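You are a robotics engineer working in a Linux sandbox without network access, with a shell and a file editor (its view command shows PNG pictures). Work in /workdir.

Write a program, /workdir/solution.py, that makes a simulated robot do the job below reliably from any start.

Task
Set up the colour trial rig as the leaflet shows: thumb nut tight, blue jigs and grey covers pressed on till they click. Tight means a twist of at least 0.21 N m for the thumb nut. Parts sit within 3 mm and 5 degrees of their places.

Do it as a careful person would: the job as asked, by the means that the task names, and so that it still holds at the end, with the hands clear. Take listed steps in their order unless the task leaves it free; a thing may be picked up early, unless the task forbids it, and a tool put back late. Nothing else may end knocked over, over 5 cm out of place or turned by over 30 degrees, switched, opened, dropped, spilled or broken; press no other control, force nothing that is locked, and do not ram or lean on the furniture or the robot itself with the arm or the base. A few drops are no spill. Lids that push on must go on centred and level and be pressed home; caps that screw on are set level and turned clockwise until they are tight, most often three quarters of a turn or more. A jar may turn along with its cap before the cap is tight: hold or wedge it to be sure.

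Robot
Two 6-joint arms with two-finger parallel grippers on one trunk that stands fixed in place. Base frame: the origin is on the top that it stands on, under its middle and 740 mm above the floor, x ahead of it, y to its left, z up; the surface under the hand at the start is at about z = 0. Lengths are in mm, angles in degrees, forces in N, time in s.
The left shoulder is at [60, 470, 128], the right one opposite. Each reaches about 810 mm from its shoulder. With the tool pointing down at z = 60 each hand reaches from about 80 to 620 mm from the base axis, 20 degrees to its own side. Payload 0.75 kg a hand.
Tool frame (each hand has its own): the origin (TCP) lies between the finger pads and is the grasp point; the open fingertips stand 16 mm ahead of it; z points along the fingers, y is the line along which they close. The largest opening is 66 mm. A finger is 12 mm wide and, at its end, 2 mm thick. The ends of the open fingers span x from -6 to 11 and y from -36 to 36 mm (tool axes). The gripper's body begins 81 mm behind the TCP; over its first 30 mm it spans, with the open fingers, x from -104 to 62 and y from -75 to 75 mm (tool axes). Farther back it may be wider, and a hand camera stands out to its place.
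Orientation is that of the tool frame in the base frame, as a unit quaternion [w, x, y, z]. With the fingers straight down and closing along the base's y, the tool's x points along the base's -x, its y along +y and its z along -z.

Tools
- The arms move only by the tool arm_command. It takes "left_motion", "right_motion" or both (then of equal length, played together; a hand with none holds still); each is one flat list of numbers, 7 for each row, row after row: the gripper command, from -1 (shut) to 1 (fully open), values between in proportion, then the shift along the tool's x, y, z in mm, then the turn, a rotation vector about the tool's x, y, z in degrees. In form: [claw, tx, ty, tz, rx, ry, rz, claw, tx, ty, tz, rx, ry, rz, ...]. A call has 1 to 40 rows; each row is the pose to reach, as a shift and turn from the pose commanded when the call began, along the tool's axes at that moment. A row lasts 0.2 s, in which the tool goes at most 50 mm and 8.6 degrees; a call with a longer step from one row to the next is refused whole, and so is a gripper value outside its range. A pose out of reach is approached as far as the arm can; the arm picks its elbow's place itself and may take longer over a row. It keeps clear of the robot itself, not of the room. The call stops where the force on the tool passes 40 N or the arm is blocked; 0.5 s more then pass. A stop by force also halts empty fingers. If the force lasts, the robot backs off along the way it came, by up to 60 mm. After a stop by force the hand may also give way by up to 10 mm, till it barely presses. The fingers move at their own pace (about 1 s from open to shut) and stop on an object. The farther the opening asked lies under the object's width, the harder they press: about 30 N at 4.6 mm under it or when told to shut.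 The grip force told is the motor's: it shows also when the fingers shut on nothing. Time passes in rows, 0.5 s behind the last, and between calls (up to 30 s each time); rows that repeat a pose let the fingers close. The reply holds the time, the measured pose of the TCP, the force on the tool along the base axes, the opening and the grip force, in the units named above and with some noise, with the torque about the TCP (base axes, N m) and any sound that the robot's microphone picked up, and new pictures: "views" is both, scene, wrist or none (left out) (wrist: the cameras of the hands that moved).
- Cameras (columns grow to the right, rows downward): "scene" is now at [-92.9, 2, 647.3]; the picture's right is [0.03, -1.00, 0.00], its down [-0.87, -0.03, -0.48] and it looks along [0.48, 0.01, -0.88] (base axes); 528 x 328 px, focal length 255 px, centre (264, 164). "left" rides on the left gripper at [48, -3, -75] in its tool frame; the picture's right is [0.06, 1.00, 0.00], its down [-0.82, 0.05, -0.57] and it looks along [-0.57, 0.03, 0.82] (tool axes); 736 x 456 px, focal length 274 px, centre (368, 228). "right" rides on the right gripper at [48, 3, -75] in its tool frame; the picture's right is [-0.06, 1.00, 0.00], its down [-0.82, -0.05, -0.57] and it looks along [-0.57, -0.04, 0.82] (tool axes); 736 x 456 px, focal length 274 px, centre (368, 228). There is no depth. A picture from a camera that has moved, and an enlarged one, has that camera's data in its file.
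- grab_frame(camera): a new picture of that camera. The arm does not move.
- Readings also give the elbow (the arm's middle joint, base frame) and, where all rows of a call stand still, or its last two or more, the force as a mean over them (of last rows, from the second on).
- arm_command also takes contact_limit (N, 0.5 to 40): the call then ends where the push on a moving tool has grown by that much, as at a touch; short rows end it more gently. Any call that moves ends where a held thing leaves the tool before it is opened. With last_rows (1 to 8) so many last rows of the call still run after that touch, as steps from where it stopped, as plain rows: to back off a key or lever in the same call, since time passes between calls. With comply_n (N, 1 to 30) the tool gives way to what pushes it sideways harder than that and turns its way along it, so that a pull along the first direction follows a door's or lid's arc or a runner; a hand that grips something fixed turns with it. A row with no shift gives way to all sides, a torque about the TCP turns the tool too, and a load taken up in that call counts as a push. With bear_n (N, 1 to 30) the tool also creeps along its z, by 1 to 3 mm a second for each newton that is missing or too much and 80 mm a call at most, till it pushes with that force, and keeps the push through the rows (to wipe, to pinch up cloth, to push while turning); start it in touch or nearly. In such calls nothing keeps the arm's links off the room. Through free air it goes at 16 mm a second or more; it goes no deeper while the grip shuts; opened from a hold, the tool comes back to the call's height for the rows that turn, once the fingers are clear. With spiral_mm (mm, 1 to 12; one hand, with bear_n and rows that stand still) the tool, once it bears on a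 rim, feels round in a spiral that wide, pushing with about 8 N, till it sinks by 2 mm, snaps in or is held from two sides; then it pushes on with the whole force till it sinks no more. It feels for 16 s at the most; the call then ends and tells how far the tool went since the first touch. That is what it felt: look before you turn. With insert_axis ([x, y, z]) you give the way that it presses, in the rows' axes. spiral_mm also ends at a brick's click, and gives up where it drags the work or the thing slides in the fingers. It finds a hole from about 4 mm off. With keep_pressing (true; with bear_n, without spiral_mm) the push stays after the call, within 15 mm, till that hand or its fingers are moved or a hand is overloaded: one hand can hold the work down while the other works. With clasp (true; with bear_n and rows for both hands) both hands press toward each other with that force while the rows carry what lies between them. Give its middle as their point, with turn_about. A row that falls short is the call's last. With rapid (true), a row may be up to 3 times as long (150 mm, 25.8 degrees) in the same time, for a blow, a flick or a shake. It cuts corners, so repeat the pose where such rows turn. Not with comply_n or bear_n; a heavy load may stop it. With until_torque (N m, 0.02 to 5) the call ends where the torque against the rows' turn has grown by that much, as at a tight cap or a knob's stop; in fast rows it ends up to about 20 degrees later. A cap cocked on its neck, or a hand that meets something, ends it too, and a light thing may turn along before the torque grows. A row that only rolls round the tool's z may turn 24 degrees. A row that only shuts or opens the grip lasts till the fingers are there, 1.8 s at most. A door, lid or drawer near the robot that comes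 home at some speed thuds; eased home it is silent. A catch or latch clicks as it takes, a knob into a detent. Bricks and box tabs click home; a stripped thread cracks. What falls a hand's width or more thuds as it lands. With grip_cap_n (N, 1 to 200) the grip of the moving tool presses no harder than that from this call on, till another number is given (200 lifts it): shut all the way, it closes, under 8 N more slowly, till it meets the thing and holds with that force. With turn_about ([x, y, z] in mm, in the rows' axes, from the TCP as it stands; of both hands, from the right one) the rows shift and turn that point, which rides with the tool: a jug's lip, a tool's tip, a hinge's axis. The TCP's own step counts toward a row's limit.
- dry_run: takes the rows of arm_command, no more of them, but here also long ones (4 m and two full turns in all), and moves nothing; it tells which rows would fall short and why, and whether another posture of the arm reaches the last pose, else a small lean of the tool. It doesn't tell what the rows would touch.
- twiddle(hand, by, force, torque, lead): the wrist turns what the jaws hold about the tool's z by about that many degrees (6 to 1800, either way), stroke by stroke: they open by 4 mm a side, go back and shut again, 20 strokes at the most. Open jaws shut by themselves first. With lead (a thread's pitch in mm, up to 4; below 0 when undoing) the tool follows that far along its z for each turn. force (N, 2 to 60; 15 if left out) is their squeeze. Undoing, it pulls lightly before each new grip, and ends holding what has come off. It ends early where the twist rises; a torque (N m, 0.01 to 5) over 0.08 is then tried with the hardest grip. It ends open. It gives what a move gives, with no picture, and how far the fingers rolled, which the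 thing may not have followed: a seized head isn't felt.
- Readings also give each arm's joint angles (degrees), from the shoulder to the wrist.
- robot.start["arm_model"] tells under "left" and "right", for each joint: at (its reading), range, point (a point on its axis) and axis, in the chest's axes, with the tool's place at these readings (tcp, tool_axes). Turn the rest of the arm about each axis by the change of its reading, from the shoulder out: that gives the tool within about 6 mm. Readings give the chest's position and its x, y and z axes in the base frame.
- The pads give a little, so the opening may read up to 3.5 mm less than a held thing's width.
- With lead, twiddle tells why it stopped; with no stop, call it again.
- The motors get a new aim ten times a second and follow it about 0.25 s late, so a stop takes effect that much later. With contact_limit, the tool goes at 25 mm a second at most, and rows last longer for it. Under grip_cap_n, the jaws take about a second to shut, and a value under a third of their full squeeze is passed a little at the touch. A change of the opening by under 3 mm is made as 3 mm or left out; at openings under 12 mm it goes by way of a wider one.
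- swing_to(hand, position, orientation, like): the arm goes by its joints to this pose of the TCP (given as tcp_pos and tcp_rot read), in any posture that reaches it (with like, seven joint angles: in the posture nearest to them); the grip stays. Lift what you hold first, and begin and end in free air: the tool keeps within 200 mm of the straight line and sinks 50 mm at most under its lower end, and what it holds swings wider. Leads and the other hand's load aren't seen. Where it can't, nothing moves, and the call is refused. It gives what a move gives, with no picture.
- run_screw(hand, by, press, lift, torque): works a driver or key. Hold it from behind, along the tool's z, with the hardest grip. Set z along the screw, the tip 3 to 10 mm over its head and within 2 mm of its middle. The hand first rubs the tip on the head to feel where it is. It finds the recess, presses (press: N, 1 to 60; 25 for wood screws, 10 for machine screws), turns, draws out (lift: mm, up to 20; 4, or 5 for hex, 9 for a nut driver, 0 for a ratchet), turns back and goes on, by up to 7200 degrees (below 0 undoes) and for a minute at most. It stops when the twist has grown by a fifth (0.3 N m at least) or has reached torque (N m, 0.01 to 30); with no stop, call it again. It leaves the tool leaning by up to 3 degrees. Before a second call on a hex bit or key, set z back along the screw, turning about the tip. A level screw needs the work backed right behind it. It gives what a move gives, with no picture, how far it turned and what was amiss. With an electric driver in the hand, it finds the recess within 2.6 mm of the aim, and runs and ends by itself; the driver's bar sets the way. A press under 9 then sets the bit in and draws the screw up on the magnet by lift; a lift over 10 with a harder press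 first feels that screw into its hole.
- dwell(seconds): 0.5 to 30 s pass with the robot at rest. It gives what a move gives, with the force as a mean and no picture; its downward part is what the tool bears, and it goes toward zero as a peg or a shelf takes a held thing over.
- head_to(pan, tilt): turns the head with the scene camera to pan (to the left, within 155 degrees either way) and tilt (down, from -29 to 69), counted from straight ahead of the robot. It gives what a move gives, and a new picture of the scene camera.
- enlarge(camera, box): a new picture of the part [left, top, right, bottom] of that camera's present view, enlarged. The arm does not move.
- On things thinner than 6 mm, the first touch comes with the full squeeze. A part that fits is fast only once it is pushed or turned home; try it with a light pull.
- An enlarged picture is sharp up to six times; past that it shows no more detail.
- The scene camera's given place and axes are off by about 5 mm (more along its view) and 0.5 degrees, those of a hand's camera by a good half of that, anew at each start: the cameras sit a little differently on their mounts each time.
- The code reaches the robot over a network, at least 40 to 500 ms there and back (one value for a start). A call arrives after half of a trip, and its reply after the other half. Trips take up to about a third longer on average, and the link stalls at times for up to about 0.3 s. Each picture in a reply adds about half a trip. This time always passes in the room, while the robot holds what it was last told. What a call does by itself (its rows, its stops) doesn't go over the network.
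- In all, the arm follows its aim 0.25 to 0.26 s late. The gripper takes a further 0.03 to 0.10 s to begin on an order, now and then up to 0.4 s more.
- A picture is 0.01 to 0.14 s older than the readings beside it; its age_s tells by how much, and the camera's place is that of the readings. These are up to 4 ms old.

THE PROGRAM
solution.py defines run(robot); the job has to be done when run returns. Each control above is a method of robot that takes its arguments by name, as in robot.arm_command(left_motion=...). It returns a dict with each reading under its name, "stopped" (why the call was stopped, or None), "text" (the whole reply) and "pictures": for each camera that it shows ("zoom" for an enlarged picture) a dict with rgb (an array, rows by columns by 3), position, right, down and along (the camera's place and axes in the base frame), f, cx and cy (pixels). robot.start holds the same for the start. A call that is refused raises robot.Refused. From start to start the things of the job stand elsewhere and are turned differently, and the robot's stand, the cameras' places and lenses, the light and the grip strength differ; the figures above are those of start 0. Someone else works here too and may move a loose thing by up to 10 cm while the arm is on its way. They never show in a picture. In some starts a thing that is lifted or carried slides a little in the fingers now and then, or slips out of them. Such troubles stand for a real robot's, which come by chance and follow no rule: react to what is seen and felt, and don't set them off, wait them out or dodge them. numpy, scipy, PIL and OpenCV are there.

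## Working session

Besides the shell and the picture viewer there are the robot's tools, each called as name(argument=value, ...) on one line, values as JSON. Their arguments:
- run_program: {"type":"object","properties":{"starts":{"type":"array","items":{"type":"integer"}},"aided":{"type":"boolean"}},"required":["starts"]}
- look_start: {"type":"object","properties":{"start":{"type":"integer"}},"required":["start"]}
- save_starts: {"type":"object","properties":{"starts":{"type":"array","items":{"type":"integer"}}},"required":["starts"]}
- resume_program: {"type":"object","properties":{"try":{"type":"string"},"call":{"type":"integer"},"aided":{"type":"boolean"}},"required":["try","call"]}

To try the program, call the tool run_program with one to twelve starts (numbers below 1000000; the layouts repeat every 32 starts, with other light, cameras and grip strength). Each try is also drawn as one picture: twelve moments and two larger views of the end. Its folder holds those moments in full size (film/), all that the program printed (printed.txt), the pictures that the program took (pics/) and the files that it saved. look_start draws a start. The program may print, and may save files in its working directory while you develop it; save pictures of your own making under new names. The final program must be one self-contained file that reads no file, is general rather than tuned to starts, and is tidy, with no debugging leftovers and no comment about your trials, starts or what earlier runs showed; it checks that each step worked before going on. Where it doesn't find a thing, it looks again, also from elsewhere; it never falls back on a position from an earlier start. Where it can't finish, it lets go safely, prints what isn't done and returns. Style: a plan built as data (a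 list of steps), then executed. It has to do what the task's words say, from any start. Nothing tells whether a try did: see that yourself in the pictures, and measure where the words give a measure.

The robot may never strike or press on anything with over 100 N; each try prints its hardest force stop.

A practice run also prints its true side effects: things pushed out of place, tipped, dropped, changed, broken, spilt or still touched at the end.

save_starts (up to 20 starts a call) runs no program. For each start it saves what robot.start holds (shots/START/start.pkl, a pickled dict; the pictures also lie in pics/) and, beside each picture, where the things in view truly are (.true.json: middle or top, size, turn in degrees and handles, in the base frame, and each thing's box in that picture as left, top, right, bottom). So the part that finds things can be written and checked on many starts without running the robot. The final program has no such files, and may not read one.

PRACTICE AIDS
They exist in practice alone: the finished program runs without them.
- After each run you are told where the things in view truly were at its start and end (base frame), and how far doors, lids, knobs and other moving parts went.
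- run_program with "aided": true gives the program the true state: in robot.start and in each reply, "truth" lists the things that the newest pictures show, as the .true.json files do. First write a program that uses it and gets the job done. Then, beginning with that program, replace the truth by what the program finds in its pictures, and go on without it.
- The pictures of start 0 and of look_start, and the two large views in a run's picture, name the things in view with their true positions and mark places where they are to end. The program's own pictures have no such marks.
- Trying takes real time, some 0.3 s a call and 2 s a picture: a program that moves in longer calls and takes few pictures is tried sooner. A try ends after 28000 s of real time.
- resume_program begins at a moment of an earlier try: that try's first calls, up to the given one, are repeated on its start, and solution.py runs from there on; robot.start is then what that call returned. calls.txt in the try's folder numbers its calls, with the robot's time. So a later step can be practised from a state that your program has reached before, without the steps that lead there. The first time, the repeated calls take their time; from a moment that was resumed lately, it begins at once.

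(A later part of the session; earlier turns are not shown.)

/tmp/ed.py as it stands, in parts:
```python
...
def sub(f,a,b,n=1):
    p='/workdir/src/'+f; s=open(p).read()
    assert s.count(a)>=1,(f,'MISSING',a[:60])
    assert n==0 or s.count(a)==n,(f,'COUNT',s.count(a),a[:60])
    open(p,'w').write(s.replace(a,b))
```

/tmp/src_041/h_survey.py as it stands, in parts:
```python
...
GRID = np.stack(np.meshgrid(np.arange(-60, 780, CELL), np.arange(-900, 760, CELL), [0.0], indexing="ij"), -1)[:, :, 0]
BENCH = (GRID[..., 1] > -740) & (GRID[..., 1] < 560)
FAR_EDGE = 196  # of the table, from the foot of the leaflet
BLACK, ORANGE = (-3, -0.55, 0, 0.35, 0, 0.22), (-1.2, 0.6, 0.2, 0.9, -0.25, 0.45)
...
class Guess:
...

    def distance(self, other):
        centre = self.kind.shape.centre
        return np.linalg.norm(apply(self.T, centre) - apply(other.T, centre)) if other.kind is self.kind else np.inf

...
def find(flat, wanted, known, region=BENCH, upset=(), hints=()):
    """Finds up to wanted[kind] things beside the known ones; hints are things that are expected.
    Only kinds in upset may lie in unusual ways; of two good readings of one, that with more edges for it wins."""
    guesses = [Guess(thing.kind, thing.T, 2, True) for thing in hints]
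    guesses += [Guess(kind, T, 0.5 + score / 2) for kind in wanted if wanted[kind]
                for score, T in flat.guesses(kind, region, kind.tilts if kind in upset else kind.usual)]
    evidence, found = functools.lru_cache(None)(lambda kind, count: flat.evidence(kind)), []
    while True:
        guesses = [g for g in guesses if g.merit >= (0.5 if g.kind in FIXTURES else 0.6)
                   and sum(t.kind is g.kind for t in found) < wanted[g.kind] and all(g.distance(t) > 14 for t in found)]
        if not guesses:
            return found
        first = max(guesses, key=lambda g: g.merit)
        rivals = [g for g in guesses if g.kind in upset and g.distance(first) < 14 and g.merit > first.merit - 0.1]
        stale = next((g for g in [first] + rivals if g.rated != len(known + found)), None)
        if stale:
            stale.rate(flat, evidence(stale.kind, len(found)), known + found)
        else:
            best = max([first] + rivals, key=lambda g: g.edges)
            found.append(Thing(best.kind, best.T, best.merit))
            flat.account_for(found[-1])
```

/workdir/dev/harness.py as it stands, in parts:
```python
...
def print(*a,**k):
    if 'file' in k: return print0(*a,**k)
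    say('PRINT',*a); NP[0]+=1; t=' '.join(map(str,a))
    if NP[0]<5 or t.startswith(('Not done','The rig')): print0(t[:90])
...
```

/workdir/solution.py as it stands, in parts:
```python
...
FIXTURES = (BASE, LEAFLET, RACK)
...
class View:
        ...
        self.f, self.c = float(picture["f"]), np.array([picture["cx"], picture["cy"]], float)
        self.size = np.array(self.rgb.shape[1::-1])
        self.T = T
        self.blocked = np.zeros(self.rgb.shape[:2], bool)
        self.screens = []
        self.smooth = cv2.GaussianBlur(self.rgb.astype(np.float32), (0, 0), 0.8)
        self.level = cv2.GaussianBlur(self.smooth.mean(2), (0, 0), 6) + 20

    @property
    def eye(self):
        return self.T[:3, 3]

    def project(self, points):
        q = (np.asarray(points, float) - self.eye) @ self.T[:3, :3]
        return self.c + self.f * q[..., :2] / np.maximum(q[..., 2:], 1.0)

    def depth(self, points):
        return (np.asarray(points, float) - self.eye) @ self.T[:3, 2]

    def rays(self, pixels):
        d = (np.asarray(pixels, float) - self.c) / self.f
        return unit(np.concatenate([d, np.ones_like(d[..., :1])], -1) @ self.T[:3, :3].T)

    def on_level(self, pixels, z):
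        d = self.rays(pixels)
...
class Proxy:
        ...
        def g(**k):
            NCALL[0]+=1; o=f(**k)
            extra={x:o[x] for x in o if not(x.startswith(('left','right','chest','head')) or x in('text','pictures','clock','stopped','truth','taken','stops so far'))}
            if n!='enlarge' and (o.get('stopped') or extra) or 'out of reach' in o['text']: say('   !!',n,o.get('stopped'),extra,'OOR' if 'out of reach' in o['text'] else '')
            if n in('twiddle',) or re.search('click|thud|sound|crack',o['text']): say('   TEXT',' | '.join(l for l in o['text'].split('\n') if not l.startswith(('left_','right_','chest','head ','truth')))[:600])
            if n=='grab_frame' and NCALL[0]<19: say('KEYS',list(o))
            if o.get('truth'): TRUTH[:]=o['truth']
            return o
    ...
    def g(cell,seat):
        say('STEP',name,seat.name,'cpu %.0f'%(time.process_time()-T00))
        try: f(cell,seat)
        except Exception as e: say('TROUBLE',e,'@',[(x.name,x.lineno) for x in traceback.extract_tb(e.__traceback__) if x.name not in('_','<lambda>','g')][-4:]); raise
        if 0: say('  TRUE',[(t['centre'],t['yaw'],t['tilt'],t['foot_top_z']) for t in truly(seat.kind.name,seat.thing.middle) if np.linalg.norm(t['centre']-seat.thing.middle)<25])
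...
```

```bash
cd /workdir && grep -n "doubtful" -A6 src/c_parts.py | head -40; python3 - <<'E'
import re,glob,collections
rows=[]
for f in sorted(glob.glob('runs/0[34]*/trace.txt')):
    for l in open(f):
        if ' stock ' in l:
            c=int(l[1:l.index(']')])
            for m in re.finditer(r'(\w+) (\d\.\d\d) \[\s*(-?\d+)\s+(-?\d+)\s+(-?\d+)\] t(\d+) (NEW|d[\d.]+)',l):
                k,me,x,y,z,t,s=m.groups()
                if float(me)>0 and not -740<int(y)<400: rows.append((f.split('/')[1],c,k,float(me),int(x),int(y),int(z),int(t),s))
for r in rows: print(*r)
E
```

```text
030_start11 15 spindle 0.84 223 421 40 0 NEW
030_start11 53 spindle 0.84 223 427 40 0 NEW
030_start11 107 spindle 0.78 224 425 41 0 d1.9
030_start11 151 spindle 0.68 246 458 15 106 NEW
030_start11 210 spindle 0.68 246 458 15 106 d0.0
030_start11 223 spindle 0.67 246 458 15 106 d0.0
030_start11 236 spindle 0.68 247 458 15 106 d0.2
030_start11 249 spindle 0.68 246 458 15 106 d0.0
030_start11 262 spindle 0.69 246 458 15 106 d0.0
030_start11 275 spindle 0.68 246 458 15 106 d0.2
030_start15 15 spindle 0.77 432 405 40 0 NEW
030_start15 53 spindle 0.77 432 411 40 0 NEW
030_start15 147 spindle 0.81 440 416 40 0 d9.6
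030_start15 149 spindle 0.83 440 416 40 0 d0.3
030_start2 15 spindle 0.73 590 415 40 0 NEW
030_start2 53 spindle 0.73 582 423 40 0 NEW
030_start2 122 spindle 0.69 587 424 40 0 d5.9
033_start1 15 spindle 0.84 472 425 41 0 NEW
033_start1 15 spindle 0.82 193 419 41 0 NEW
033_start1 53 spindle 0.84 469 423 41 0 NEW
033_start1 53 spindle 0.83 191 418 41 0 NEW
033_start1 81 spindle 0.83 469 423 41 0 d0.2
033_start1 81 spindle 0.83 191 418 41 0 d0.3
033_start1 133 spindle 0.83 191 418 41 0 d0.2
033_start1 133 spindle 0.82 469 423 41 0 d0.2
033_start1 157 spindle 0.76 193 414 41 0 d4.5
033_start1 182 spindle 0.83 469 423 41 0 d0.2
033_start1 231 spindle 0.82 467 419 41 0 d4.8
033_start1 1380 cover 0.61 195 -764 13 90 NEW
033_start1 1380 cover 0.67 195 -760 13 90 d3.9
033_start11 15 spindle 0.85 223 421 40 0 NEW
033_start11 53 spindle 0.84 223 427 40 0 NEW
033_start11 95 spindle 0.84 223 427 40 0 d0.0
033_start11 160 spindle 0.84 223 427 40 0 d0.0
033_start11 162 spindle 0.79 224 425 41 0 d2.0
033_start16 180 spindle 0.73 392 401 15 107 NEW
033_start16 199 spindle 0.64 388 408 15 107 NEW
033_start16 201 spindle 0.72 388 408 15 107 d0.2
034_start3 15 spindle 0.85 545 417 40 0 NEW
034_start3 15 spindle 0.84 460 421 40 0 NEW
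034_start3 53 spindle 0.85 545 424 40 0 NEW
034_start3 53 spindle 0.84 460 428 40 0 NEW
034_start3 125 spindle 0.85 545 424 40 0 d0.0
034_start3 125 spindle 0.84 460 428 40 0 d0.0
034_start3 149 spindle 0.85 545 424 40 0 d0.0
034_start3 149 spindle 0.84 460 428 40 0 d0.1
034_start3 172 spindle 0.85 545 424 40 0 d0.0
034_start3 172 spindle 0.84 460 428 40 0 d0.1
035_start3 15 spindle 0.85 545 417 40 0 NEW
035_start3 15 spindle 0.84 460 421 40 0 NEW
035_start3 53 spindle 0.85 460 427 40 0 NEW
035_start3 53 spindle 0.84 545 424 40 0 NEW
035_start3 78 spindle 0.86 460 427 40 0 d0.0
035_start3 78 spindle 0.86 545 424 40 0 d0.0
035_start3 100 spindle 0.85 460 427 40 0 d0.0
035_start3 100 spindle 0.84 545 424 40 0 d0.0
035_start3 138 spindle 0.85 545 424 40 0 d0.0
035_start3 138 spindle 0.83 460 427 40 0 d0.0
036_start33 15 spindle 0.87 191 425 40 0 NEW
036_start33 15 spindle 0.84 466 434 41 0 NEW
036_start33 54 spindle 0.87 190 418 41 0 NEW
036_start33 54 spindle 0.84 465 423 40 0 NEW
036_start33 80 spindle 0.84 190 418 41 0 d0.5
036_start33 103 spindle 0.85 191 417 41 0 d0.5
036_start33 149 spindle 0.83 465 423 41 0 d0.5
036_start33 1367 cover 0.68 195 -817 16 180 NEW
036_start33 1567 cover 0.61 197 -861 15 96 NEW
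036_start33 1569 cover 0.67 200 -893 13 90 NEW
036_start33 1569 cover 0.67 200 -893 13 90 d0.0
036_start33 1589 cover 0.63 197 -860 15 96 NEW
036_start33 1591 cover 0.61 198 -874 13 90 d14.7
036_start33 1595 cover 0.61 226 -865 13 90 NEW
036_start33 1595 cover 0.62 226 -865 13 90 d0.0
036_start33 1619 cover 0.66 239 -751 13 90 NEW
036_start33 1676 cover 0.63 198 -860 15 96 NEW
036_start33 1774 cover 0.62 197 -862 16 97 NEW
036_start34 15 spindle 0.77 597 423 40 0 NEW
036_start34 53 spindle 0.75 584 425 40 0 NEW
036_start34 126 spindle 0.68 587 427 40 0 d4.0
036_start43 15 spindle 0.83 222 416 40 0 NEW
036_start43 53 spindle 0.83 221 421 40 0 NEW
036_start43 78 spindle 0.83 221 421 40 0 d0.1
036_start43 118 spindle 0.82 223 425 40 0 d4.5
036_start47 15 spindle 0.83 448 413 41 0 NEW
036_start47 53 spindle 0.82 443 418 40 0 NEW
036_start47 98 spindle 0.78 441 417 40 0 d1.7
036_start47 100 spindle 0.71 356 423 40 0 NEW
036_start47 100 spindle 0.71 356 423 40 0 d0.0
036_start47 102 spindle 0.8 356 423 40 0 d0.2
036_start49 15 spindle 0.82 520 408 41 0 NEW
036_start49 15 spindle 0.81 393 436 41 0 NEW
036_start49 54 spindle 0.82 517 403 40 0 NEW
036_start49 54 spindle 0.82 391 431 40 0 NEW
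036_start49 77 spindle 0.84 513 404 40 0 d4.2
036_start49 142 spindle 0.81 387 431 40 0 d3.9
037_start65 15 spindle 0.85 185 417 40 0 NEW
037_start65 15 spindle 0.82 456 422 40 0 NEW
037_start65 53 spindle 0.85 187 413 40 0 NEW
037_start65 53 spindle 0.83 459 417 40 0 NEW
037_start65 98 spindle 0.79 189 415 40 0 d3.6
037_start65 141 spindle 0.82 464 418 40 0 d5.5
037_start66 15 spindle 0.77 594 416 40 0 NEW
037_start66 53 spindle 0.77 583 423 40 0 NEW
037_start66 76 spindle 0.77 583 423 40 0 d0.1
037_start66 145 spindle 0.72 587 425 40 0 d4.5
037_start67 15 spindle 0.84 461 444 41 0 NEW
037_start67 15 spindle 0.81 545 440 41 0 NEW
037_start67 55 spindle 0.82 459 435 41 0 NEW
037_start67 55 spindle 0.8 544 432 41 0 NEW
037_start67 78 spindle 0.81 542 430 40 0 d2.8
037_start67 99 spindle 0.76 458 433 40 0 d2.5
037_start67 101 spindle 0.85 458 433 40 0 d0.2
037_start68 15 spindle 0.85 373 428 41 0 NEW
037_start68 54 spindle 0.85 368 426 41 0 NEW
037_start68 101 spindle 0.83 364 419 40 0 d7.7
037_start75 15 spindle 0.84 217 431 41 0 NEW
037_start75 53 spindle 0.84 222 436 41 0 NEW
037_start75 79 spindle 0.84 222 436 41 0 d0.1
037_start75 123 spindle 0.74 225 426 41 0 d10.4
037_start75 146 spindle 0.8 224 426 40 0 d0.6
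038_start71 15 spindle 0.87 212 406 41 0 NEW
038_start71 53 spindle 0.86 216 409 41 0 NEW
038_start71 97 spindle 0.78 216 406 41 0 d3.2
038_start71 99 spindle 0.73 215 406 41 0 d0.7
038_start71 101 spindle 0.81 215 406 41 0 d0.3
038_start79 15 spindle 0.83 456 408 40 0 NEW
038_start79 53 spindle 0.83 445 417 41 0 NEW
038_start79 99 spindle 0.78 443 416 40 0 d2.8
038_start79 101 spindle 0.85 443 416 40 0 d0.4
038_start81 15 spindle 0.83 510 400 40 0 NEW
038_start81 15 spindle 0.81 385 429 40 0 NEW
038_start81 55 spindle 0.81 385 428 40 0 NEW
038_start81 126 spindle 0.78 511 401 40 0 d2.6
038_start81 148 spindle 0.87 385 429 40 0 d1.8
038_start83 15 spindle 0.79 219 415 40 0 NEW
038_start83 53 spindle 0.78 225 416 40 0 NEW
038_start83 140 spindle 0.81 227 423 40 0 d6.8
038_start84 15 spindle 0.77 489 442 41 0 NEW
038_start84 54 spindle 0.78 485 440 41 0 NEW
038_start84 126 spindle 0.77 483 438 41 0 d2.7
038_start97 15 spindle 0.79 191 401 40 0 NEW
038_start97 15 spindle 0.77 460 405 40 0 NEW
038_start97 53 spindle 0.82 191 407 40 0 NEW
038_start97 53 spindle 0.78 461 411 40 0 NEW
038_start97 101 spindle 0.83 192 412 40 0 d4.6
038_start97 140 spindle 0.82 467 414 41 0 d6.5
038_start97 166 spindle 0.75 467 411 40 0 NEW
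038_start97 168 spindle 0.73 474 414 41 0 d7.5
038_start97 170 spindle 0.82 473 414 41 0 d1.2
039_start99 15 spindle 0.79 465 423 41 0 NEW
039_start99 15 spindle 0.79 548 419 41 0 NEW
039_start99 53 spindle 0.8 456 425 41 0 NEW
039_start99 53 spindle 0.79 539 422 41 0 NEW
039_start99 76 spindle 0.82 455 425 41 0 d0.1
039_start99 76 spindle 0.8 539 422 41 0 d0.1
039_start99 128 spindle 0.8 545 422 41 0 d5.9
039_start99 147 spindle 0.78 461 427 41 0 d5.7
039_start99 149 spindle 0.81 461 427 41 0 d0.3
040_start100 15 spindle 0.84 369 417 41 0 NEW
040_start100 54 spindle 0.85 367 419 41 0 NEW
040_start100 80 spindle 0.79 366 418 41 0 d1.7
040_start103 15 spindle 0.83 201 405 41 0 NEW
040_start103 53 spindle 0.82 210 405 41 0 NEW
040_start103 133 spindle 0.79 212 408 41 0 d3.5
040_start103 174 spindle 0.81 212 408 41 0 d0.2
040_start107 15 spindle 0.84 225 433 41 0 NEW
040_start107 54 spindle 0.84 225 432 41 0 NEW
040_start107 109 spindle 0.83 224 429 41 0 d3.2
040_start115 15 spindle 0.8 219 424 41 0 NEW
040_start115 53 spindle 0.82 225 422 41 0 NEW
040_start115 148 spindle 0.77 226 424 41 0 d2.8
040_start116 15 spindle 0.77 473 432 41 0 NEW
040_start116 53 spindle 0.78 472 432 41 0 NEW
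040_start116 150 spindle 0.79 481 435 41 0 d9.4
040_start96 70 jig 0.85 433 403 9 87 d16.5
040_start96 403 jig 0.81 434 403 9 87 d1.0
040_start98 15 spindle 0.79 590 418 41 0 NEW
040_start98 53 spindle 0.79 586 424 41 0 NEW
040_start98 119 spindle 0.73 587 426 41 0 d1.6
041_start129 15 spindle 0.82 458 421 41 0 NEW
041_start129 15 spindle 0.82 188 414 41 0 NEW
041_start129 53 spindle 0.83 459 414 41 0 NEW
041_start129 53 spindle 0.83 188 410 41 0 NEW
041_start129 80 spindle 0.83 459 414 41 0 d0.0
041_start129 80 spindle 0.83 188 410 41 0 d0.0
041_start129 131 spindle 0.84 188 410 41 0 d0.0
041_start129 131 spindle 0.81 459 414 41 0 d0.0
041_start129 135 spindle 0.79 190 416 41 0 d6.2
041_start129 154 spindle 0.82 190 416 41 0 d0.0
041_start129 154 spindle 0.81 459 414 41 0 d0.0
041_start129 156 spindle 0.79 190 416 41 0 d0.2
041_start129 177 spindle 0.82 465 419 41 0 d7.4
041_start129 204 spindle 0.8 476 419 41 0 NEW
041_start129 206 spindle 0.86 482 423 41 0 d7.3
041_start129 809 cone 0.61 293 615 16 103 NEW
041_start129 813 cone 0.61 294 617 17 101 d2.8
041_start129 835 cone 0.66 292 616 16 116 d2.5
041_start129 837 cone 0.62 294 615 16 116 d1.6
041_start129 856 cone 0.64 287 608 16 116 d9.6
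041_start129 956 cone 0.62 293 615 16 102 NEW
041_start129 960 cone 0.67 292 615 19 99 d2.6
041_start129 1026 cone 0.64 293 615 16 103 NEW
041_start129 1071 cone 0.64 293 615 16 104 NEW
041_start129 1073 cone 0.67 291 614 18 101 d2.9
041_start129 1138 cone 0.63 293 615 16 102 NEW
041_start129 1183 cone 0.66 293 615 16 103 NEW
041_start129 1187 cone 0.63 291 615 17 101 d2.2
041_start129 1251 cone 0.63 293 615 16 103 NEW
041_start129 1258 cone 0.63 294 615 16 102 d0.9
041_start129 1280 cone 0.65 292 616 18 98 d2.7
041_start131 15 spindle 0.84 559 431 41 0 NEW
041_start131 15 spindle 0.84 474 435 41 0 NEW
041_start131 53 spindle 0.85 550 429 41 0 NEW
041_start131 53 spindle 0.83 466 433 41 0 NEW
041_start131 81 spindle 0.84 550 429 41 0 d0.0
041_start131 81 spindle 0.83 466 433 41 0 d0.0
041_start131 103 spindle 0.81 546 427 41 0 d4.6
041_start131 131 spindle 0.83 466 433 41 0 d0.1
041_start131 179 spindle 0.83 466 433 41 0 d0.0
041_start131 202 spindle 0.76 462 431 41 0 d4.3
041_start131 202 spindle 0.72 530 475 41 0 NEW
041_start131 229 spindle 0.84 463 415 41 0 NEW
041_start131 229 spindle 0.75 530 475 41 0 d0.0
041_start131 231 spindle 0.85 528 474 41 0 d1.5
041_start131 231 spindle 0.78 459 412 41 0 d4.8
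041_start131 252 spindle 0.82 460 412 41 0 d1.0
041_start131 281 spindle 0.86 465 414 41 0 NEW
041_start131 283 spindle 0.85 462 412 41 0 d4.0
041_start145 15 spindle 0.84 514 404 41 0 NEW
041_start145 15 spindle 0.81 387 434 41 0 NEW
041_start145 54 spindle 0.84 515 404 41 0 NEW
041_start145 54 spindle 0.81 388 433 41 0 NEW
041_start145 81 spindle 0.83 515 404 41 0 d0.1
041_start145 81 spindle 0.81 388 433 41 0 d0.1
041_start145 132 spindle 0.83 515 404 41 0 d0.1
041_start145 132 spindle 0.82 388 433 41 0 d0.0
041_start145 134 spindle 0.81 512 403 41 0 d3.8
041_start145 180 spindle 0.81 388 433 41 0 d0.0
041_start145 182 spindle 0.82 385 430 41 0 d3.5
```

```bash
cd /workdir && cat /tmp/ed.py; python3 - <<'E'
import sys; sys.path.insert(0,'/tmp')
from ed import sub
sub('h_survey.py','BENCH = (GRID[..., 1] > -740) & (GRID[..., 1] < 560)\n','BENCH_ENDS = (-740, 560)  # in y; other people\'s things lie beyond\nBENCH = (GRID[..., 1] > BENCH_ENDS[0]) & (GRID[..., 1] < BENCH_ENDS[1])\n')
sub('h_survey.py','''    def distance(self, other):
        centre = self.kind.shape.centre
''','''    @property
    def plausible(self):
        """Off the bench a part has to show more clearly, lest something else be taken for it."""
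        on_bench = BENCH_ENDS[0] < self.T[1, 3] < BENCH_ENDS[1]
        return self.merit >= (0.5 if self.kind in FIXTURES else 0.6 if on_bench else 0.75)

    def distance(self, other):
        centre = self.kind.shape.centre
''')
sub('h_survey.py','''        guesses = [g for g in guesses if g.merit >= (0.5 if g.kind in FIXTURES else 0.6)
                   and sum(t.kind is g.kind for t in found) < wanted[g.kind] and all(g.distance(t) > 14 for t in found)]
''','''        guesses = [g for g in guesses if g.plausible and sum(t.kind is g.kind for t in found) < wanted[g.kind]
                   and all(g.distance(t) > 14 for t in found)]
''')
E
diff -r /tmp/src_041 src; python3 dev/build.py all; python3 -m pyflakes solution.py 2>&1 | head; python3 -c "import solution; print('ok')"; wc solution.py; grep -nE "open\(|pickle|truth|harness|INJECT|imwrite|np\.load|np\.save" solution.py | head; head -40 solution.py; rm -rf /tmp/src_042; cp -r src /tmp/src_042; cp solution.py /tmp/solution_042.py
```

```text
import sys
def sub(f,a,b,n=1):
    p='/workdir/src/'+f; s=open(p).read()
    assert s.count(a)>=1,(f,'MISSING',a[:60])
    assert n==0 or s.count(a)==n,(f,'COUNT',s.count(a),a[:60])
    open(p,'w').write(s.replace(a,b))
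diff -r /tmp/src_041/h_survey.py src/h_survey.py
7c7,8
< BENCH = (GRID[..., 1] > -740) & (GRID[..., 1] < 560)
---
> BENCH_ENDS = (-740, 560)  # in y; other people's things lie beyond
> BENCH = (GRID[..., 1] > BENCH_ENDS[0]) & (GRID[..., 1] < BENCH_ENDS[1])
283a285,290
>     @property
>     def plausible(self):
>         """Off the bench a part has to show more clearly, lest something else be taken for it."""
>         on_bench = BENCH_ENDS[0] < self.T[1, 3] < BENCH_ENDS[1]
>         return self.merit >= (0.5 if self.kind in FIXTURES else 0.6 if on_bench else 0.75)
> 
308,309c315,316
<         guesses = [g for g in guesses if g.merit >= (0.5 if g.kind in FIXTURES else 0.6)
<                    and sum(t.kind is g.kind for t in found) < wanted[g.kind] and all(g.distance(t) > 14 for t in found)]
---
>         guesses = [g for g in guesses if g.plausible and sum(t.kind is g.kind for t in found) < wanted[g.kind]
>                    and all(g.distance(t) > 14 for t in found)]
2480 lines
python3.13: No module named pyflakes
ok
  2479  14930 117521 solution.py
"""Sets up the colour trial rig as its leaflet shows.

The scene camera finds the things on the table, and the hands calibrate themselves by looking at the rig's base.
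Then the steps of a plan (see make_plan) are carried out. Each step checks its result by sight, touch or sound;
after a trouble the hands are made safe, the table is looked at anew, and the first undone step is tried again.
"""

import collections
import contextlib
import functools
import itertools

import cv2
import numpy as np
from scipy import ndimage
from scipy.optimize import least_squares
from scipy.spatial import ConvexHull, cKDTree
from scipy.spatial.transform import Rotation

# --------------------------------------------------------------------------
# Rigid transforms (4 x 4, mm and degrees)
# --------------------------------------------------------------------------

UP = np.array([0.0, 0.0, 1.0])


def pose(R=None, p=(0, 0, 0)):
    T = np.eye(4)
    if R is not None:
        T[:3, :3] = R
    T[:3, 3] = p
    return T


def shift(x=0.0, y=0.0, z=0.0):
    return pose(None, (x, y, z))


def _turn(degrees, i, j):
    c, s = np.cos(np.radians(degrees)), np.sin(np.radians(degrees))
```

run_program(starts=[22,23,24,25,26,27,28,29,30,31])

```text
start 22: the program ran to its end; ended at 1758 s after 866 calls; force stops 0; side effects: none; picture: runs/042_start22/film.png
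truly, at the start (base frame, mm): drive wheel middle [157.0, 43.0, 12.0], turned 104.0 degrees; spray shield middle [418.0, 237.0, 10.0], turned -85.0 degrees; wheel spindle middle [329.0, 376.0, 41.0], turned 162.0 degrees; drip cone middle [499.0, 118.0, 10.0], turned -41.0 degrees; wheel spindle middle [170.0, 301.0, 41.0], turned -170.0 degrees; drip cone middle [492.0, -86.0, 10.0], turned 85.0 degrees; drip cone middle [121.0, -134.0, 10.0], turned -131.0 degrees; wheel spindle middle [269.0, 240.0, 41.0], turned -101.0 degrees; drip cone middle [384.0, -114.0, 10.0], turned 64.0 degrees; thumb nut middle [568.0, 290.0, 8.0], turned -89.0 degrees; trial jig middle [483.0, 6.0, 8.0], turned 101.0 degrees; primed cover middle [379.0, -179.0, 12.0], turned -172.0 degrees; trial jig middle [425.0, -387.0, 8.0], turned -82.0 degrees; primed cover middle [170.0, -366.0, 12.0], turned -169.0 degrees; trial jig middle [554.0, -389.0, 8.0], turned 112.0 degrees; primed cover middle [277.0, -100.0, 12.0], turned 145.0 degrees
truly, at the end (base frame, mm): spray shield middle [337.0, 19.0, 65.0], turned -90.0 degrees; wheel spindle middle [295.0, -23.0, 71.0], turned 119.0 degrees; drip cone middle [381.0, 63.0, 68.0], turned -42.0 degrees; drip cone middle [380.0, -23.0, 68.0], turned 99.0 degrees; wheel spindle middle [381.0, -22.0, 71.0], turned 27.0 degrees; drip cone middle [295.0, 62.0, 68.0], turned -100.0 degrees; wheel spindle middle [295.0, 62.0, 71.0], turned -110.0 degrees; drip cone middle [295.0, -22.0, 68.0], turned 78.0 degrees; thumb nut middle [338.0, 20.0, 82.0], turned -128.0 degrees; trial jig middle [380.0, 63.0, 130.0], turned -91.0 degrees; primed cover middle [381.0, -22.0, 168.0], turned 89.0 degrees; trial jig middle [295.0, -23.0, 130.0],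 turned -90.0 degrees; primed cover middle [295.0, -23.0, 168.0], turned 90.0 degrees; trial jig middle [295.0, 62.0, 130.0], turned -89.0 degrees; primed cover middle [380.0, 63.0, 168.0], turned 89.0 degrees; trial jig middle [381.0, -22.0, 130.0], turned -91.0 degrees
The rig is set up.

start 23: the program ran to its end; ended at 1882 s after 804 calls; force stops 0; side effects: none; picture: runs/042_start23/film.png
truly, at the start (base frame, mm): drive wheel middle [131.0, 38.0, 12.0], turned -109.0 degrees; spray shield middle [345.0, 201.0, 10.0], turned -90.0 degrees; wheel spindle middle [101.0, -71.0, 41.0], turned -168.0 degrees; drip cone middle [399.0, -63.0, 10.0], turned 177.0 degrees; wheel spindle middle [212.0, 281.0, 41.0], turned 176.0 degrees; drip cone middle [336.0, -232.0, 10.0], turned 165.0 degrees; wheel spindle middle [433.0, 1.0, 41.0], turned 76.0 degrees; drip cone middle [547.0, -359.0, 10.0], turned -98.0 degrees; wheel spindle middle [586.0, 269.0, 41.0], turned 89.0 degrees; drip cone middle [167.0, -144.0, 10.0], turned 95.0 degrees; thumb nut middle [230.0, 47.0, 8.0], turned 29.0 degrees; trial jig middle [424.0, -386.0, 14.0], turned -82.0 degrees; primed cover middle [375.0, -499.0, 12.0], turned 105.0 degrees; trial jig middle [165.0, -225.0, 8.0], turned 130.0 degrees; primed cover middle [274.0, -511.0, 12.0], turned -161.0 degrees; trial jig middle [444.0, -495.0, 8.0], turned 28.0 degrees
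truly, at the end (base frame, mm): spray shield middle [288.0, -81.0, 65.0], turned -90.0 degrees; wheel spindle middle [330.0, -38.0, 71.0], turned 164.0 degrees; drip cone middle [246.0, -38.0, 68.0], turned -138.0 degrees; wheel spindle middle [245.0, -38.0, 71.0], turned 142.0 degrees; drip cone middle [330.0, -123.0, 68.0], turned 166.0 degrees; wheel spindle middle [330.0, -123.0, 71.0], turned 78.0 degrees; drip cone middle [245.0, -123.0, 68.0], turned -52.0 degrees; wheel spindle middle [245.0, -123.0, 71.0], turned 46.0 degrees; drip cone middle [330.0, -38.0, 68.0], turned 170.0 degrees; thumb nut middle [288.0, -80.0, 82.0], turned 3.0 degrees; trial jig middle [245.0, -123.0, 130.0], turned -89.0 degrees; primed cover middle [245.0, -123.0, 168.0], turned 91.0 degrees; trial jig middle [330.0, -123.0, 130.0], turned -90.0 degrees; primed cover middle [330.0, -38.0, 168.0], turned -91.0 degrees; trial jig middle [330.0, -38.0, 130.0], turned -90.0 degrees; primed cover middle [330.0, -123.0, 168.0], turned 90.0 degrees
The rig is set up.

start 24: the program ran to its end; ended at 1785 s after 837 calls; force stops 0; side effects: none; picture: runs/042_start24/film.png
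truly, at the start (base frame, mm): drive wheel middle [289.0, 111.0, 12.0], turned 81.0 degrees; spray shield middle [443.0, 134.0, 10.0], turned -89.0 degrees; wheel spindle middle [368.0, 287.0, 41.0], turned -49.0 degrees; drip cone middle [477.0, -61.0, 10.0], turned 110.0 degrees; wheel spindle middle [280.0, 305.0, 41.0], turned 111.0 degrees; drip cone middle [262.0, -355.0, 10.0], turned -80.0 degrees; wheel spindle middle [106.0, 209.0, 41.0], turned 41.0 degrees; drip cone middle [192.0, 22.0, 10.0], turned -5.0 degrees; wheel spindle middle [495.0, 278.0, 41.0], turned 107.0 degrees; drip cone middle [647.0, -350.0, 10.0], turned 119.0 degrees; thumb nut middle [642.0, 235.0, 8.0], turned -35.0 degrees; trial jig middle [220.0, -236.0, 8.0], turned 127.0 degrees; primed cover middle [187.0, -103.0, 12.0], turned 139.0 degrees; trial jig middle [476.0, -337.0, 17.0], turned 39.0 degrees; primed cover middle [508.0, -508.0, 12.0], turned -19.0 degrees; trial jig middle [181.0, -337.0, 8.0], turned 104.0 degrees
truly, at the end (base frame, mm): spray shield middle [338.0, -81.0, 65.0], turned -90.0 degrees; wheel spindle middle [295.0, -37.0, 71.0], turned -83.0 degrees; drip cone middle [381.0, -123.0, 68.0], turned 124.0 degrees; wheel spindle middle [296.0, -123.0, 71.0], turned 50.0 degrees; drip cone middle [296.0, -37.0, 68.0], turned -49.0 degrees; wheel spindle middle [381.0, -122.0, 71.0], turned 31.0 degrees; drip cone middle [381.0, -38.0, 68.0], turned -20.0 degrees; drip cone middle [296.0, -123.0, 68.0], turned -62.0 degrees; thumb nut middle [338.0, -80.0, 82.0], turned -82.0 degrees; trial jig middle [295.0, -37.0, 130.0], turned -90.0 degrees; primed cover middle [381.0, -122.0, 168.0], turned 90.0 degrees; trial jig middle [296.0, -123.0,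 130.0], turned -91.0 degrees; primed cover middle [296.0, -123.0, 168.0], turned -91.0 degrees; trial jig middle [381.0, -37.0, 130.0], turned -91.0 degrees; primed cover middle [381.0, -37.0, 168.0], turned -90.0 degrees; trial jig middle [381.0, -122.0, 130.0], turned -89.0 degrees
The rig is set up.

start 25: the program ran to its end; ended at 1656 s after 781 calls; force stops 0; side effects: none; picture: runs/042_start25/film.png
truly, at the start (base frame, mm): drive wheel middle [277.0, 91.0, 12.0], turned 85.0 degrees; spray shield middle [441.0, 175.0, 10.0], turned -93.0 degrees; wheel spindle middle [186.0, 148.0, 41.0], turned -132.0 degrees; drip cone middle [398.0, -300.0, 10.0], turned -5.0 degrees; wheel spindle middle [109.0, 263.0, 41.0], turned 141.0 degrees; drip cone middle [481.0, -72.0, 10.0], turned -38.0 degrees; wheel spindle middle [442.0, 318.0, 41.0], turned 37.0 degrees; drip cone middle [126.0, -28.0, 10.0], turned -45.0 degrees; wheel spindle middle [582.0, 291.0, 41.0], turned 121.0 degrees; drip cone middle [210.0, -175.0, 10.0], turned 62.0 degrees; thumb nut middle [203.0, -60.0, 8.0], turned 178.0 degrees; trial jig middle [405.0, -475.0, 8.0], turned -165.0 degrees; primed cover middle [302.0, -413.0, 12.0], turned 31.0 degrees; trial jig middle [180.0, -269.0, 8.0], turned -75.0 degrees; primed cover middle [267.0, -520.0, 12.0], turned 159.0 degrees; trial jig middle [180.0, -374.0, 8.0], turned 89.0 degrees
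truly, at the end (base frame, mm): spray shield middle [338.0, -80.0, 65.0], turned -90.0 degrees; wheel spindle middle [380.0, -122.0, 71.0], turned -160.0 degrees; drip cone middle [296.0, -38.0, 68.0], turned 24.0 degrees; wheel spindle middle [295.0, -38.0, 71.0], turned 147.0 degrees; drip cone middle [380.0, -38.0, 68.0], turned -23.0 degrees; wheel spindle middle [296.0, -122.0, 71.0], turned -40.0 degrees; drip cone middle [296.0, -122.0, 68.0], turned -61.0 degrees; wheel spindle middle [380.0, -37.0, 71.0], turned 75.0 degrees; drip cone middle [381.0, -122.0, 68.0], turned 45.0 degrees; thumb nut middle [338.0, -80.0, 82.0], turned 166.0 degrees; trial jig middle [380.0, -37.0, 130.0], turned -89.0 degrees; primed cover middle [380.0, -37.0, 168.0], turned 91.0 degrees; trial jig middle [380.0, -122.0, 130.0], turned -90.0 degrees; primed cover middle [295.0, -38.0, 168.0], turned 91.0 degrees; trial jig middle [295.0, -38.0, 130.0], turned -90.0 degrees; primed cover middle [380.0, -122.0, 168.0], turned 90.0 degrees
The rig is set up.

start 26: the program ran to its end; ended at 1937 s after 911 calls; force stops 0; side effects: none; picture: runs/042_start26/film.png
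truly, at the start (base frame, mm): drive wheel middle [253.0, 145.0, 12.0], turned 150.0 degrees; spray shield middle [426.0, 202.0, 10.0], turned -75.0 degrees; wheel spindle middle [161.0, -23.0, 41.0], turned -56.0 degrees; drip cone middle [259.0, -137.0, 10.0], turned -78.0 degrees; wheel spindle middle [171.0, 281.0, 41.0], turned -47.0 degrees; drip cone middle [324.0, -200.0, 10.0], turned 128.0 degrees; wheel spindle middle [160.0, 100.0, 41.0], turned 180.0 degrees; drip cone middle [308.0, -276.0, 10.0], turned 39.0 degrees; wheel spindle middle [602.0, 311.0, 41.0], turned -24.0 degrees; drip cone middle [328.0, -377.0, 10.0], turned 165.0 degrees; thumb nut middle [481.0, 72.0, 8.0], turned -177.0 degrees; trial jig middle [435.0, -42.0, 50.0], turned 101.0 degrees; primed cover middle [381.0, -516.0, 12.0], turned 25.0 degrees; trial jig middle [490.0, -40.0, 8.0], turned 156.0 degrees; primed cover middle [176.0, -310.0, 12.0], turned -160.0 degrees; trial jig middle [566.0, -380.0, 8.0], turned -152.0 degrees
truly, at the end (base frame, mm): spray shield middle [339.0, -30.0, 65.0], turned -90.0 degrees; wheel spindle middle [380.0, -73.0, 71.0], turned -83.0 degrees; drip cone middle [381.0, 12.0, 68.0], turned -108.0 degrees; wheel spindle middle [380.0, 12.0, 71.0], turned -47.0 degrees; drip cone middle [296.0, 13.0, 68.0], turned 142.0 degrees; wheel spindle middle [296.0, 13.0, 71.0], turned -162.0 degrees; drip cone middle [380.0, -72.0, 68.0], turned 39.0 degrees; wheel spindle middle [296.0, -72.0, 71.0], turned -71.0 degrees; drip cone middle [295.0, -72.0, 68.0], turned -155.0 degrees; thumb nut middle [338.0, -30.0, 82.0], turned 170.0 degrees; trial jig middle [296.0, -72.0, 130.0], turned -90.0 degrees; primed cover middle [296.0, -72.0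, 168.0], turned 90.0 degrees; trial jig middle [380.0, -73.0, 130.0], turned -90.0 degrees; primed cover middle [296.0, 13.0, 168.0], turned 90.0 degrees; trial jig middle [296.0, 13.0, 130.0], turned -90.0 degrees; primed cover middle [380.0, 12.0, 168.0], turned -91.0 degrees
The rig is set up.

start 27: the program ran to its end; ended at 2042 s after 877 calls; force stops 0; side effects: none; picture: runs/042_start27/film.png
truly, at the start (base frame, mm): drive wheel middle [278.0, 175.0, 12.0], turned 94.0 degrees; spray shield middle [427.0, 247.0, 10.0], turned -94.0 degrees; wheel spindle middle [190.0, 424.0, 41.0], turned -106.0 degrees; drip cone middle [277.0, -139.0, 10.0], turned -147.0 degrees; wheel spindle middle [353.0, 398.0, 41.0], turned 103.0 degrees; drip cone middle [480.0, 13.0, 10.0], turned 130.0 degrees; wheel spindle middle [151.0, 323.0, 41.0], turned 163.0 degrees; drip cone middle [148.0, -174.0, 10.0], turned -173.0 degrees; wheel spindle middle [571.0, 422.0, 41.0], turned 162.0 degrees; drip cone middle [254.0, -210.0, 10.0], turned -138.0 degrees; thumb nut middle [184.0, 197.0, 8.0], turned 42.0 degrees; trial jig middle [565.0, -282.0, 8.0], turned -137.0 degrees; primed cover middle [356.0, -355.0, 12.0], turned -69.0 degrees; trial jig middle [451.0, -415.0, 12.0], turned 155.0 degrees; primed cover middle [300.0, -458.0, 12.0], turned -139.0 degrees; trial jig middle [159.0, -288.0, 8.0], turned 37.0 degrees
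truly, at the end (base frame, mm): spray shield middle [338.0, 20.0, 65.0], turned -90.0 degrees; drip cone middle [296.0, 62.0, 68.0], turned -177.0 degrees; drip cone middle [380.0, 62.0, 68.0], turned 142.0 degrees; wheel spindle middle [381.0, 62.0, 71.0], turned 180.0 degrees; drip cone middle [296.0, -23.0, 68.0], turned 172.0 degrees; wheel spindle middle [380.0, -22.0, 71.0], turned 99.0 degrees; drip cone middle [381.0, -22.0, 68.0], turned -139.0 degrees; thumb nut middle [338.0, 20.0, 82.0], turned -7.0 degrees; trial jig middle [296.0, -22.0, 130.0], turned -89.0 degrees; primed cover middle [296.0, -22.0, 168.0], turned 91.0 degrees; trial jig middle [381.0, 62.0, 130.0], turned -89.0 degrees; primed cover middle [381.0, 62.0, 168.0], turned -89.0 degrees; trial jig middle [296.0, 62.0, 130.0], turned -89.0 degrees; primed cover middle [380.0, -22.0, 168.0], turned 89.0 degrees; trial jig middle [380.0, -22.0, 130.0], turned -91.0 degrees; primed cover middle [296.0, 62.0, 168.0], turned -89.0 degrees
The rig is set up.

start 28: the program ran to its end; ended at 2091 s after 887 calls; force stops 0; side effects: none; picture: runs/042_start28/film.png
truly, at the start (base frame, mm): drive wheel middle [62.0, 182.0, 12.0], turned -79.0 degrees; spray shield middle [510.0, 193.0, 10.0], turned -90.0 degrees; wheel spindle middle [293.0, 236.0, 41.0], turned 8.0 degrees; drip cone middle [495.0, 0.0, 10.0], turned -169.0 degrees; wheel spindle middle [307.0, 137.0, 41.0], turned -68.0 degrees; drip cone middle [318.0, -286.0, 10.0], turned -121.0 degrees; wheel spindle middle [615.0, 319.0, 41.0], turned 9.0 degrees; drip cone middle [333.0, -358.0, 10.0], turned 87.0 degrees; wheel spindle middle [348.0, 349.0, 41.0], turned 3.0 degrees; drip cone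 middle [307.0, -185.0, 10.0], turned 162.0 degrees; thumb nut middle [223.0, 122.0, 8.0], turned 92.0 degrees; trial jig middle [461.0, -314.0, 14.0], turned -8.0 degrees; primed cover middle [222.0, -413.0, 12.0], turned 84.0 degrees; trial jig middle [355.0, -447.0, 8.0], turned -89.0 degrees; primed cover middle [278.0, -409.0, 16.0], turned -102.0 degrees; trial jig middle [433.0, -229.0, 16.0], turned -119.0 degrees
truly, at the end (base frame, mm): spray shield middle [337.0, -31.0, 65.0], turned -90.0 degrees; drip cone middle [295.0, -73.0, 68.0], turned 175.0 degrees; wheel spindle middle [381.0, -73.0, 71.0], turned -79.0 degrees; drip cone middle [295.0, 12.0, 68.0], turned -89.0 degrees; wheel spindle middle [381.0, 13.0, 71.0], turned -37.0 degrees; drip cone middle [380.0, -72.0, 68.0], turned 117.0 degrees; wheel spindle middle [295.0, -73.0, 71.0], turned -23.0 degrees; drip cone middle [381.0, 13.0, 68.0], turned -152.0 degrees; thumb nut middle [338.0, -30.0, 82.0], turned 94.0 degrees; trial jig middle [381.0, -73.0, 130.0], turned -90.0 degrees; primed cover middle [381.0, -73.0, 168.0], turned 90.0 degrees; trial jig middle [296.0, 13.0, 130.0], turned -91.0 degrees; primed cover middle [296.0, 13.0, 168.0], turned -90.0 degrees; trial jig middle [295.0, -73.0, 130.0], turned -90.0 degrees; primed cover middle [295.0, -73.0, 168.0], turned 90.0 degrees; trial jig middle [381.0, 13.0, 130.0], turned -91.0 degrees
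The rig is set up.

start 29: the program ran to its end; ended at 2162 s after 983 calls; force stops 0; side effects: none; picture: runs/042_start29/film.png
truly, at the start (base frame, mm): drive wheel middle [136.0, 63.0, 12.0], turned 124.0 degrees; spray shield middle [381.0, 199.0, 10.0], turned -88.0 degrees; wheel spindle middle [247.0, 135.0, 41.0], turned 14.0 degrees; drip cone middle [453.0, -28.0, 10.0], turned -2.0 degrees; wheel spindle middle [158.0, 253.0, 41.0], turned 20.0 degrees; drip cone middle [173.0, -166.0, 10.0], turned 120.0 degrees; wheel spindle middle [65.0, 336.0, 41.0], turned -141.0 degrees; drip cone middle [221.0, -419.0, 10.0], turned 50.0 degrees; wheel spindle middle [426.0, 358.0, 41.0], turned 154.0 degrees; drip cone middle [303.0, -290.0, 10.0], turned -52.0 degrees; thumb nut middle [422.0, 59.0, 8.0], turned 37.0 degrees; trial jig middle [223.0, -89.0, 40.0], turned 6.0 degrees; primed cover middle [316.0, -538.0, 12.0], turned -20.0 degrees; trial jig middle [440.0, -134.0, 8.0], turned -173.0 degrees; primed cover middle [289.0, -165.0, 12.0], turned -176.0 degrees; trial jig middle [182.0, -311.0, 8.0], turned -97.0 degrees
truly, at the end (base frame, mm): spray shield middle [288.0, -30.0, 65.0], turned -89.0 degrees; drip cone middle [330.0, -73.0, 68.0], turned 15.0 degrees; wheel spindle middle [245.0, 12.0, 71.0], turned 1.0 degrees; drip cone middle [330.0, 12.0, 68.0], turned 105.0 degrees; wheel spindle middle [246.0, -73.0, 71.0], turned 95.0 degrees; drip cone middle [245.0, 12.0, 68.0], turned -38.0 degrees; wheel spindle middle [331.0, -72.0, 71.0], turned 65.0 degrees; drip cone middle [246.0, -73.0, 68.0], turned -23.0 degrees; thumb nut middle [288.0, -30.0, 82.0], turned 26.0 degrees; trial jig middle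 [330.0, 13.0, 130.0], turned -89.0 degrees; primed cover middle [246.0, -73.0, 168.0], turned 90.0 degrees; trial jig middle [331.0, -72.0, 130.0], turned -90.0 degrees; primed cover middle [330.0, 13.0, 168.0], turned -90.0 degrees; trial jig middle [246.0, -73.0, 130.0], turned -90.0 degrees; primed cover middle [331.0, -72.0, 168.0], turned -90.0 degrees; trial jig middle [245.0, 12.0, 130.0], turned -91.0 degrees
Could not put on the far left cover: the primed cover was missed.
The rig is set up.

start 30: the program ran to its end; ended at 1765 s after 806 calls; force stops 0; side effects: none; picture: runs/042_start30/film.png
truly, at the start (base frame, mm): drive wheel middle [180.0, 109.0, 12.0], turned 51.0 degrees; spray shield middle [425.0, 225.0, 10.0], turned -96.0 degrees; wheel spindle middle [294.0, 269.0, 41.0], turned 3.0 degrees; drip cone middle [286.0, 189.0, 10.0], turned -79.0 degrees; wheel spindle middle [76.0, 251.0, 41.0], turned -72.0 degrees; drip cone middle [585.0, -315.0, 10.0], turned 82.0 degrees; wheel spindle middle [520.0, 396.0, 41.0], turned -16.0 degrees; drip cone middle [367.0, -259.0, 10.0], turned 136.0 degrees; wheel spindle middle [288.0, 368.0, 41.0], turned -177.0 degrees; drip cone middle [98.0, -172.0, 10.0], turned 171.0 degrees; thumb nut middle [275.0, -121.0, 8.0], turned -9.0 degrees; trial jig middle [385.0, -402.0, 8.0], turned 157.0 degrees; primed cover middle [290.0, -278.0, 12.0], turned 72.0 degrees; trial jig middle [440.0, -488.0, 8.0], turned -133.0 degrees; primed cover middle [346.0, -162.0, 12.0], turned 169.0 degrees; trial jig middle [526.0, -73.0, 8.0], turned -15.0 degrees
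truly, at the end (base frame, mm): spray shield middle [339.0, 19.0, 65.0], turned -90.0 degrees; drip cone middle [380.0, 62.0, 68.0], turned -78.0 degrees; wheel spindle middle [380.0, 62.0, 71.0], turned -27.0 degrees; drip cone middle [295.0, 62.0, 68.0], turned 128.0 degrees; drip cone middle [380.0, -22.0, 68.0], turned 167.0 degrees; wheel spindle middle [380.0, -22.0, 71.0], turned -175.0 degrees; drip cone middle [296.0, -22.0, 68.0], turned 140.0 degrees; thumb nut middle [338.0, 20.0, 82.0], turned -8.0 degrees; trial jig middle [380.0, 62.0, 130.0], turned -90.0 degrees; primed cover middle [380.0, 62.0, 168.0], turned -90.0 degrees; trial jig middle [296.0, 63.0, 130.0], turned -91.0 degrees; primed cover middle [380.0, -22.0, 168.0], turned 91.0 degrees; trial jig middle [296.0, -22.0, 130.0], turned -92.0 degrees; primed cover middle [296.0, -22.0, 168.0], turned 88.0 degrees; trial jig middle [380.0, -22.0, 130.0], turned -89.0 degrees; primed cover middle [296.0, 63.0, 168.0], turned -91.0 degrees
The rig is set up.

start 31: the program ran to its end; ended at 1735 s after 858 calls; force stops 0; side effects: none; picture: runs/042_start31/film.png
truly, at the start (base frame, mm): drive wheel middle [264.0, 186.0, 12.0], turned 79.0 degrees; spray shield middle [449.0, 239.0, 10.0], turned -90.0 degrees; wheel spindle middle [214.0, 280.0, 41.0], turned 59.0 degrees; drip cone middle [504.0, -8.0, 10.0], turned -142.0 degrees; wheel spindle middle [343.0, 409.0, 41.0], turned 29.0 degrees; drip cone middle [639.0, -240.0, 10.0], turned -108.0 degrees; wheel spindle middle [293.0, 306.0, 41.0], turned 89.0 degrees; drip cone middle [99.0, -150.0, 10.0], turned 62.0 degrees; wheel spindle middle [595.0, 376.0, 41.0], turned 50.0 degrees; drip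 cone middle [166.0, 124.0, 10.0], turned 70.0 degrees; thumb nut middle [475.0, 88.0, 8.0], turned -77.0 degrees; trial jig middle [440.0, -72.0, 19.0], turned -49.0 degrees; primed cover middle [294.0, -459.0, 12.0], turned -1.0 degrees; trial jig middle [407.0, -396.0, 8.0], turned 160.0 degrees; primed cover middle [248.0, -395.0, 12.0], turned 159.0 degrees; trial jig middle [495.0, -233.0, 16.0], turned 40.0 degrees
truly, at the end (base frame, mm): spray shield middle [338.0, 21.0, 65.0], turned 180.0 degrees; wheel spindle middle [295.0, -22.0, 71.0], turned 42.0 degrees; drip cone middle [296.0, 63.0, 68.0], turned -124.0 degrees; wheel spindle middle [380.0, 62.0, 71.0], turned -1.0 degrees; drip cone middle [296.0, -22.0, 68.0], turned 161.0 degrees; wheel spindle middle [380.0, -22.0, 71.0], turned 61.0 degrees; drip cone middle [381.0, -22.0, 68.0], turned 32.0 degrees; drip cone middle [381.0, 62.0, 68.0], turned 101.0 degrees; thumb nut middle [338.0, 20.0, 82.0], turned -102.0 degrees; trial jig middle [380.0, 62.0, 130.0], turned -89.0 degrees; primed cover middle [295.0, -22.0, 168.0], turned 91.0 degrees; trial jig middle [295.0, 62.0, 130.0], turned -90.0 degrees; primed cover middle [295.0, 62.0, 168.0], turned -91.0 degrees; trial jig middle [295.0, -22.0, 130.0], turned -89.0 degrees; primed cover middle [380.0, -22.0, 168.0], turned 89.0 degrees; trial jig middle [380.0, -22.0, 130.0], turned -91.0 degrees
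Could not put on the drive wheel: the right arm stopped: stopped in row 12 (right hand): the held thing left the tool; the commanded pose is now the measured one.
Could not put on the spray shield: the left arm stopped: stopped in row 5 (left hand): the held thing left the tool; the commanded pose is now the measured one.
Could not put on the far right cover: the right arm stopped: stopped in row 4 (right hand): the held thing left the tool; the commanded pose is now the measured one.
The rig is set up.
```

```bash
cd /workdir && cmp solution.py /tmp/solution_042.py && ls runs/042_start31 runs/042_start31/film && grep -n "SHIELD" -B1 -A8 src/c_parts.py | head -80; cat runs/042_start31/printed.txt
```

```text
runs/042_start31:
calls.txt
film
film.png
pics
printed.txt
solution.py

runs/042_start31/film:
00_0s.png
01_59s.png
02_129s.png
03_215s.png
04_306s.png
05_449s.png
06_618s.png
07_951s.png
08_1121s.png
09_1314s.png
10_1553s.png
11_1735s.png
167-               from_above(35, 10, 18) + from_side(35, 5.5, 18), (0, 106.6))
168:SHIELD = Kind("spray shield", Shape([box((-80, 80), (-80, 80), (0, 2.3), "white"),
169-                                     turned([(13.9, 2.3), (13.9, 18.6)], "white")],
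170-                                    [circle(4.6, 18.6)] + [circle(10.5, 2.3, at) for at in PINS], 4),
171-              "white", 1, from_above(11.5, 6.5, 27.8, range(0, 90, 15)), turns=(0, 90, 180, 270))
172-NUT = Kind("thumb nut", nut_shape(), "brass", 1, from_above(8.5, 5.5, 29.6) + from_side(9, 3.5, 29.6)
173-           + [Grasp((0, 0, 6.5), rx(180) @ ry(lean), 3.5, 29.6, 4, True) for lean in (0, 30, -30, 42, -42, 55, -55)],
174-           (0, 90, 180))
175-CONE = Kind("drip cone", Shape([turned([(18.9, 0), (18.9, 2), (13, 9)], "yellow"),
176-                                turned([(13, 9), (13, 20)], "yellow")], [circle(9.5, 20), circle(9.5, 0)]),
--
195-FIXTURES = (BASE, LEAFLET, RACK)
196:PARTS = (WHEEL, SPINDLE, SHIELD, NUT, CONE, JIG, COVER)
Could not put on the drive wheel: the right arm stopped: stopped in row 12 (right hand): the held thing left the tool; the commanded pose is now the measured one.
Could not put on the spray shield: the left arm stopped: stopped in row 5 (left hand): the held thing left the tool; the commanded pose is now the measured one.
Could not put on the far right cover: the right arm stopped: stopped in row 4 (right hand): the held thing left the tool; the commanded pose is now the measured one.
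The rig is set up.
```

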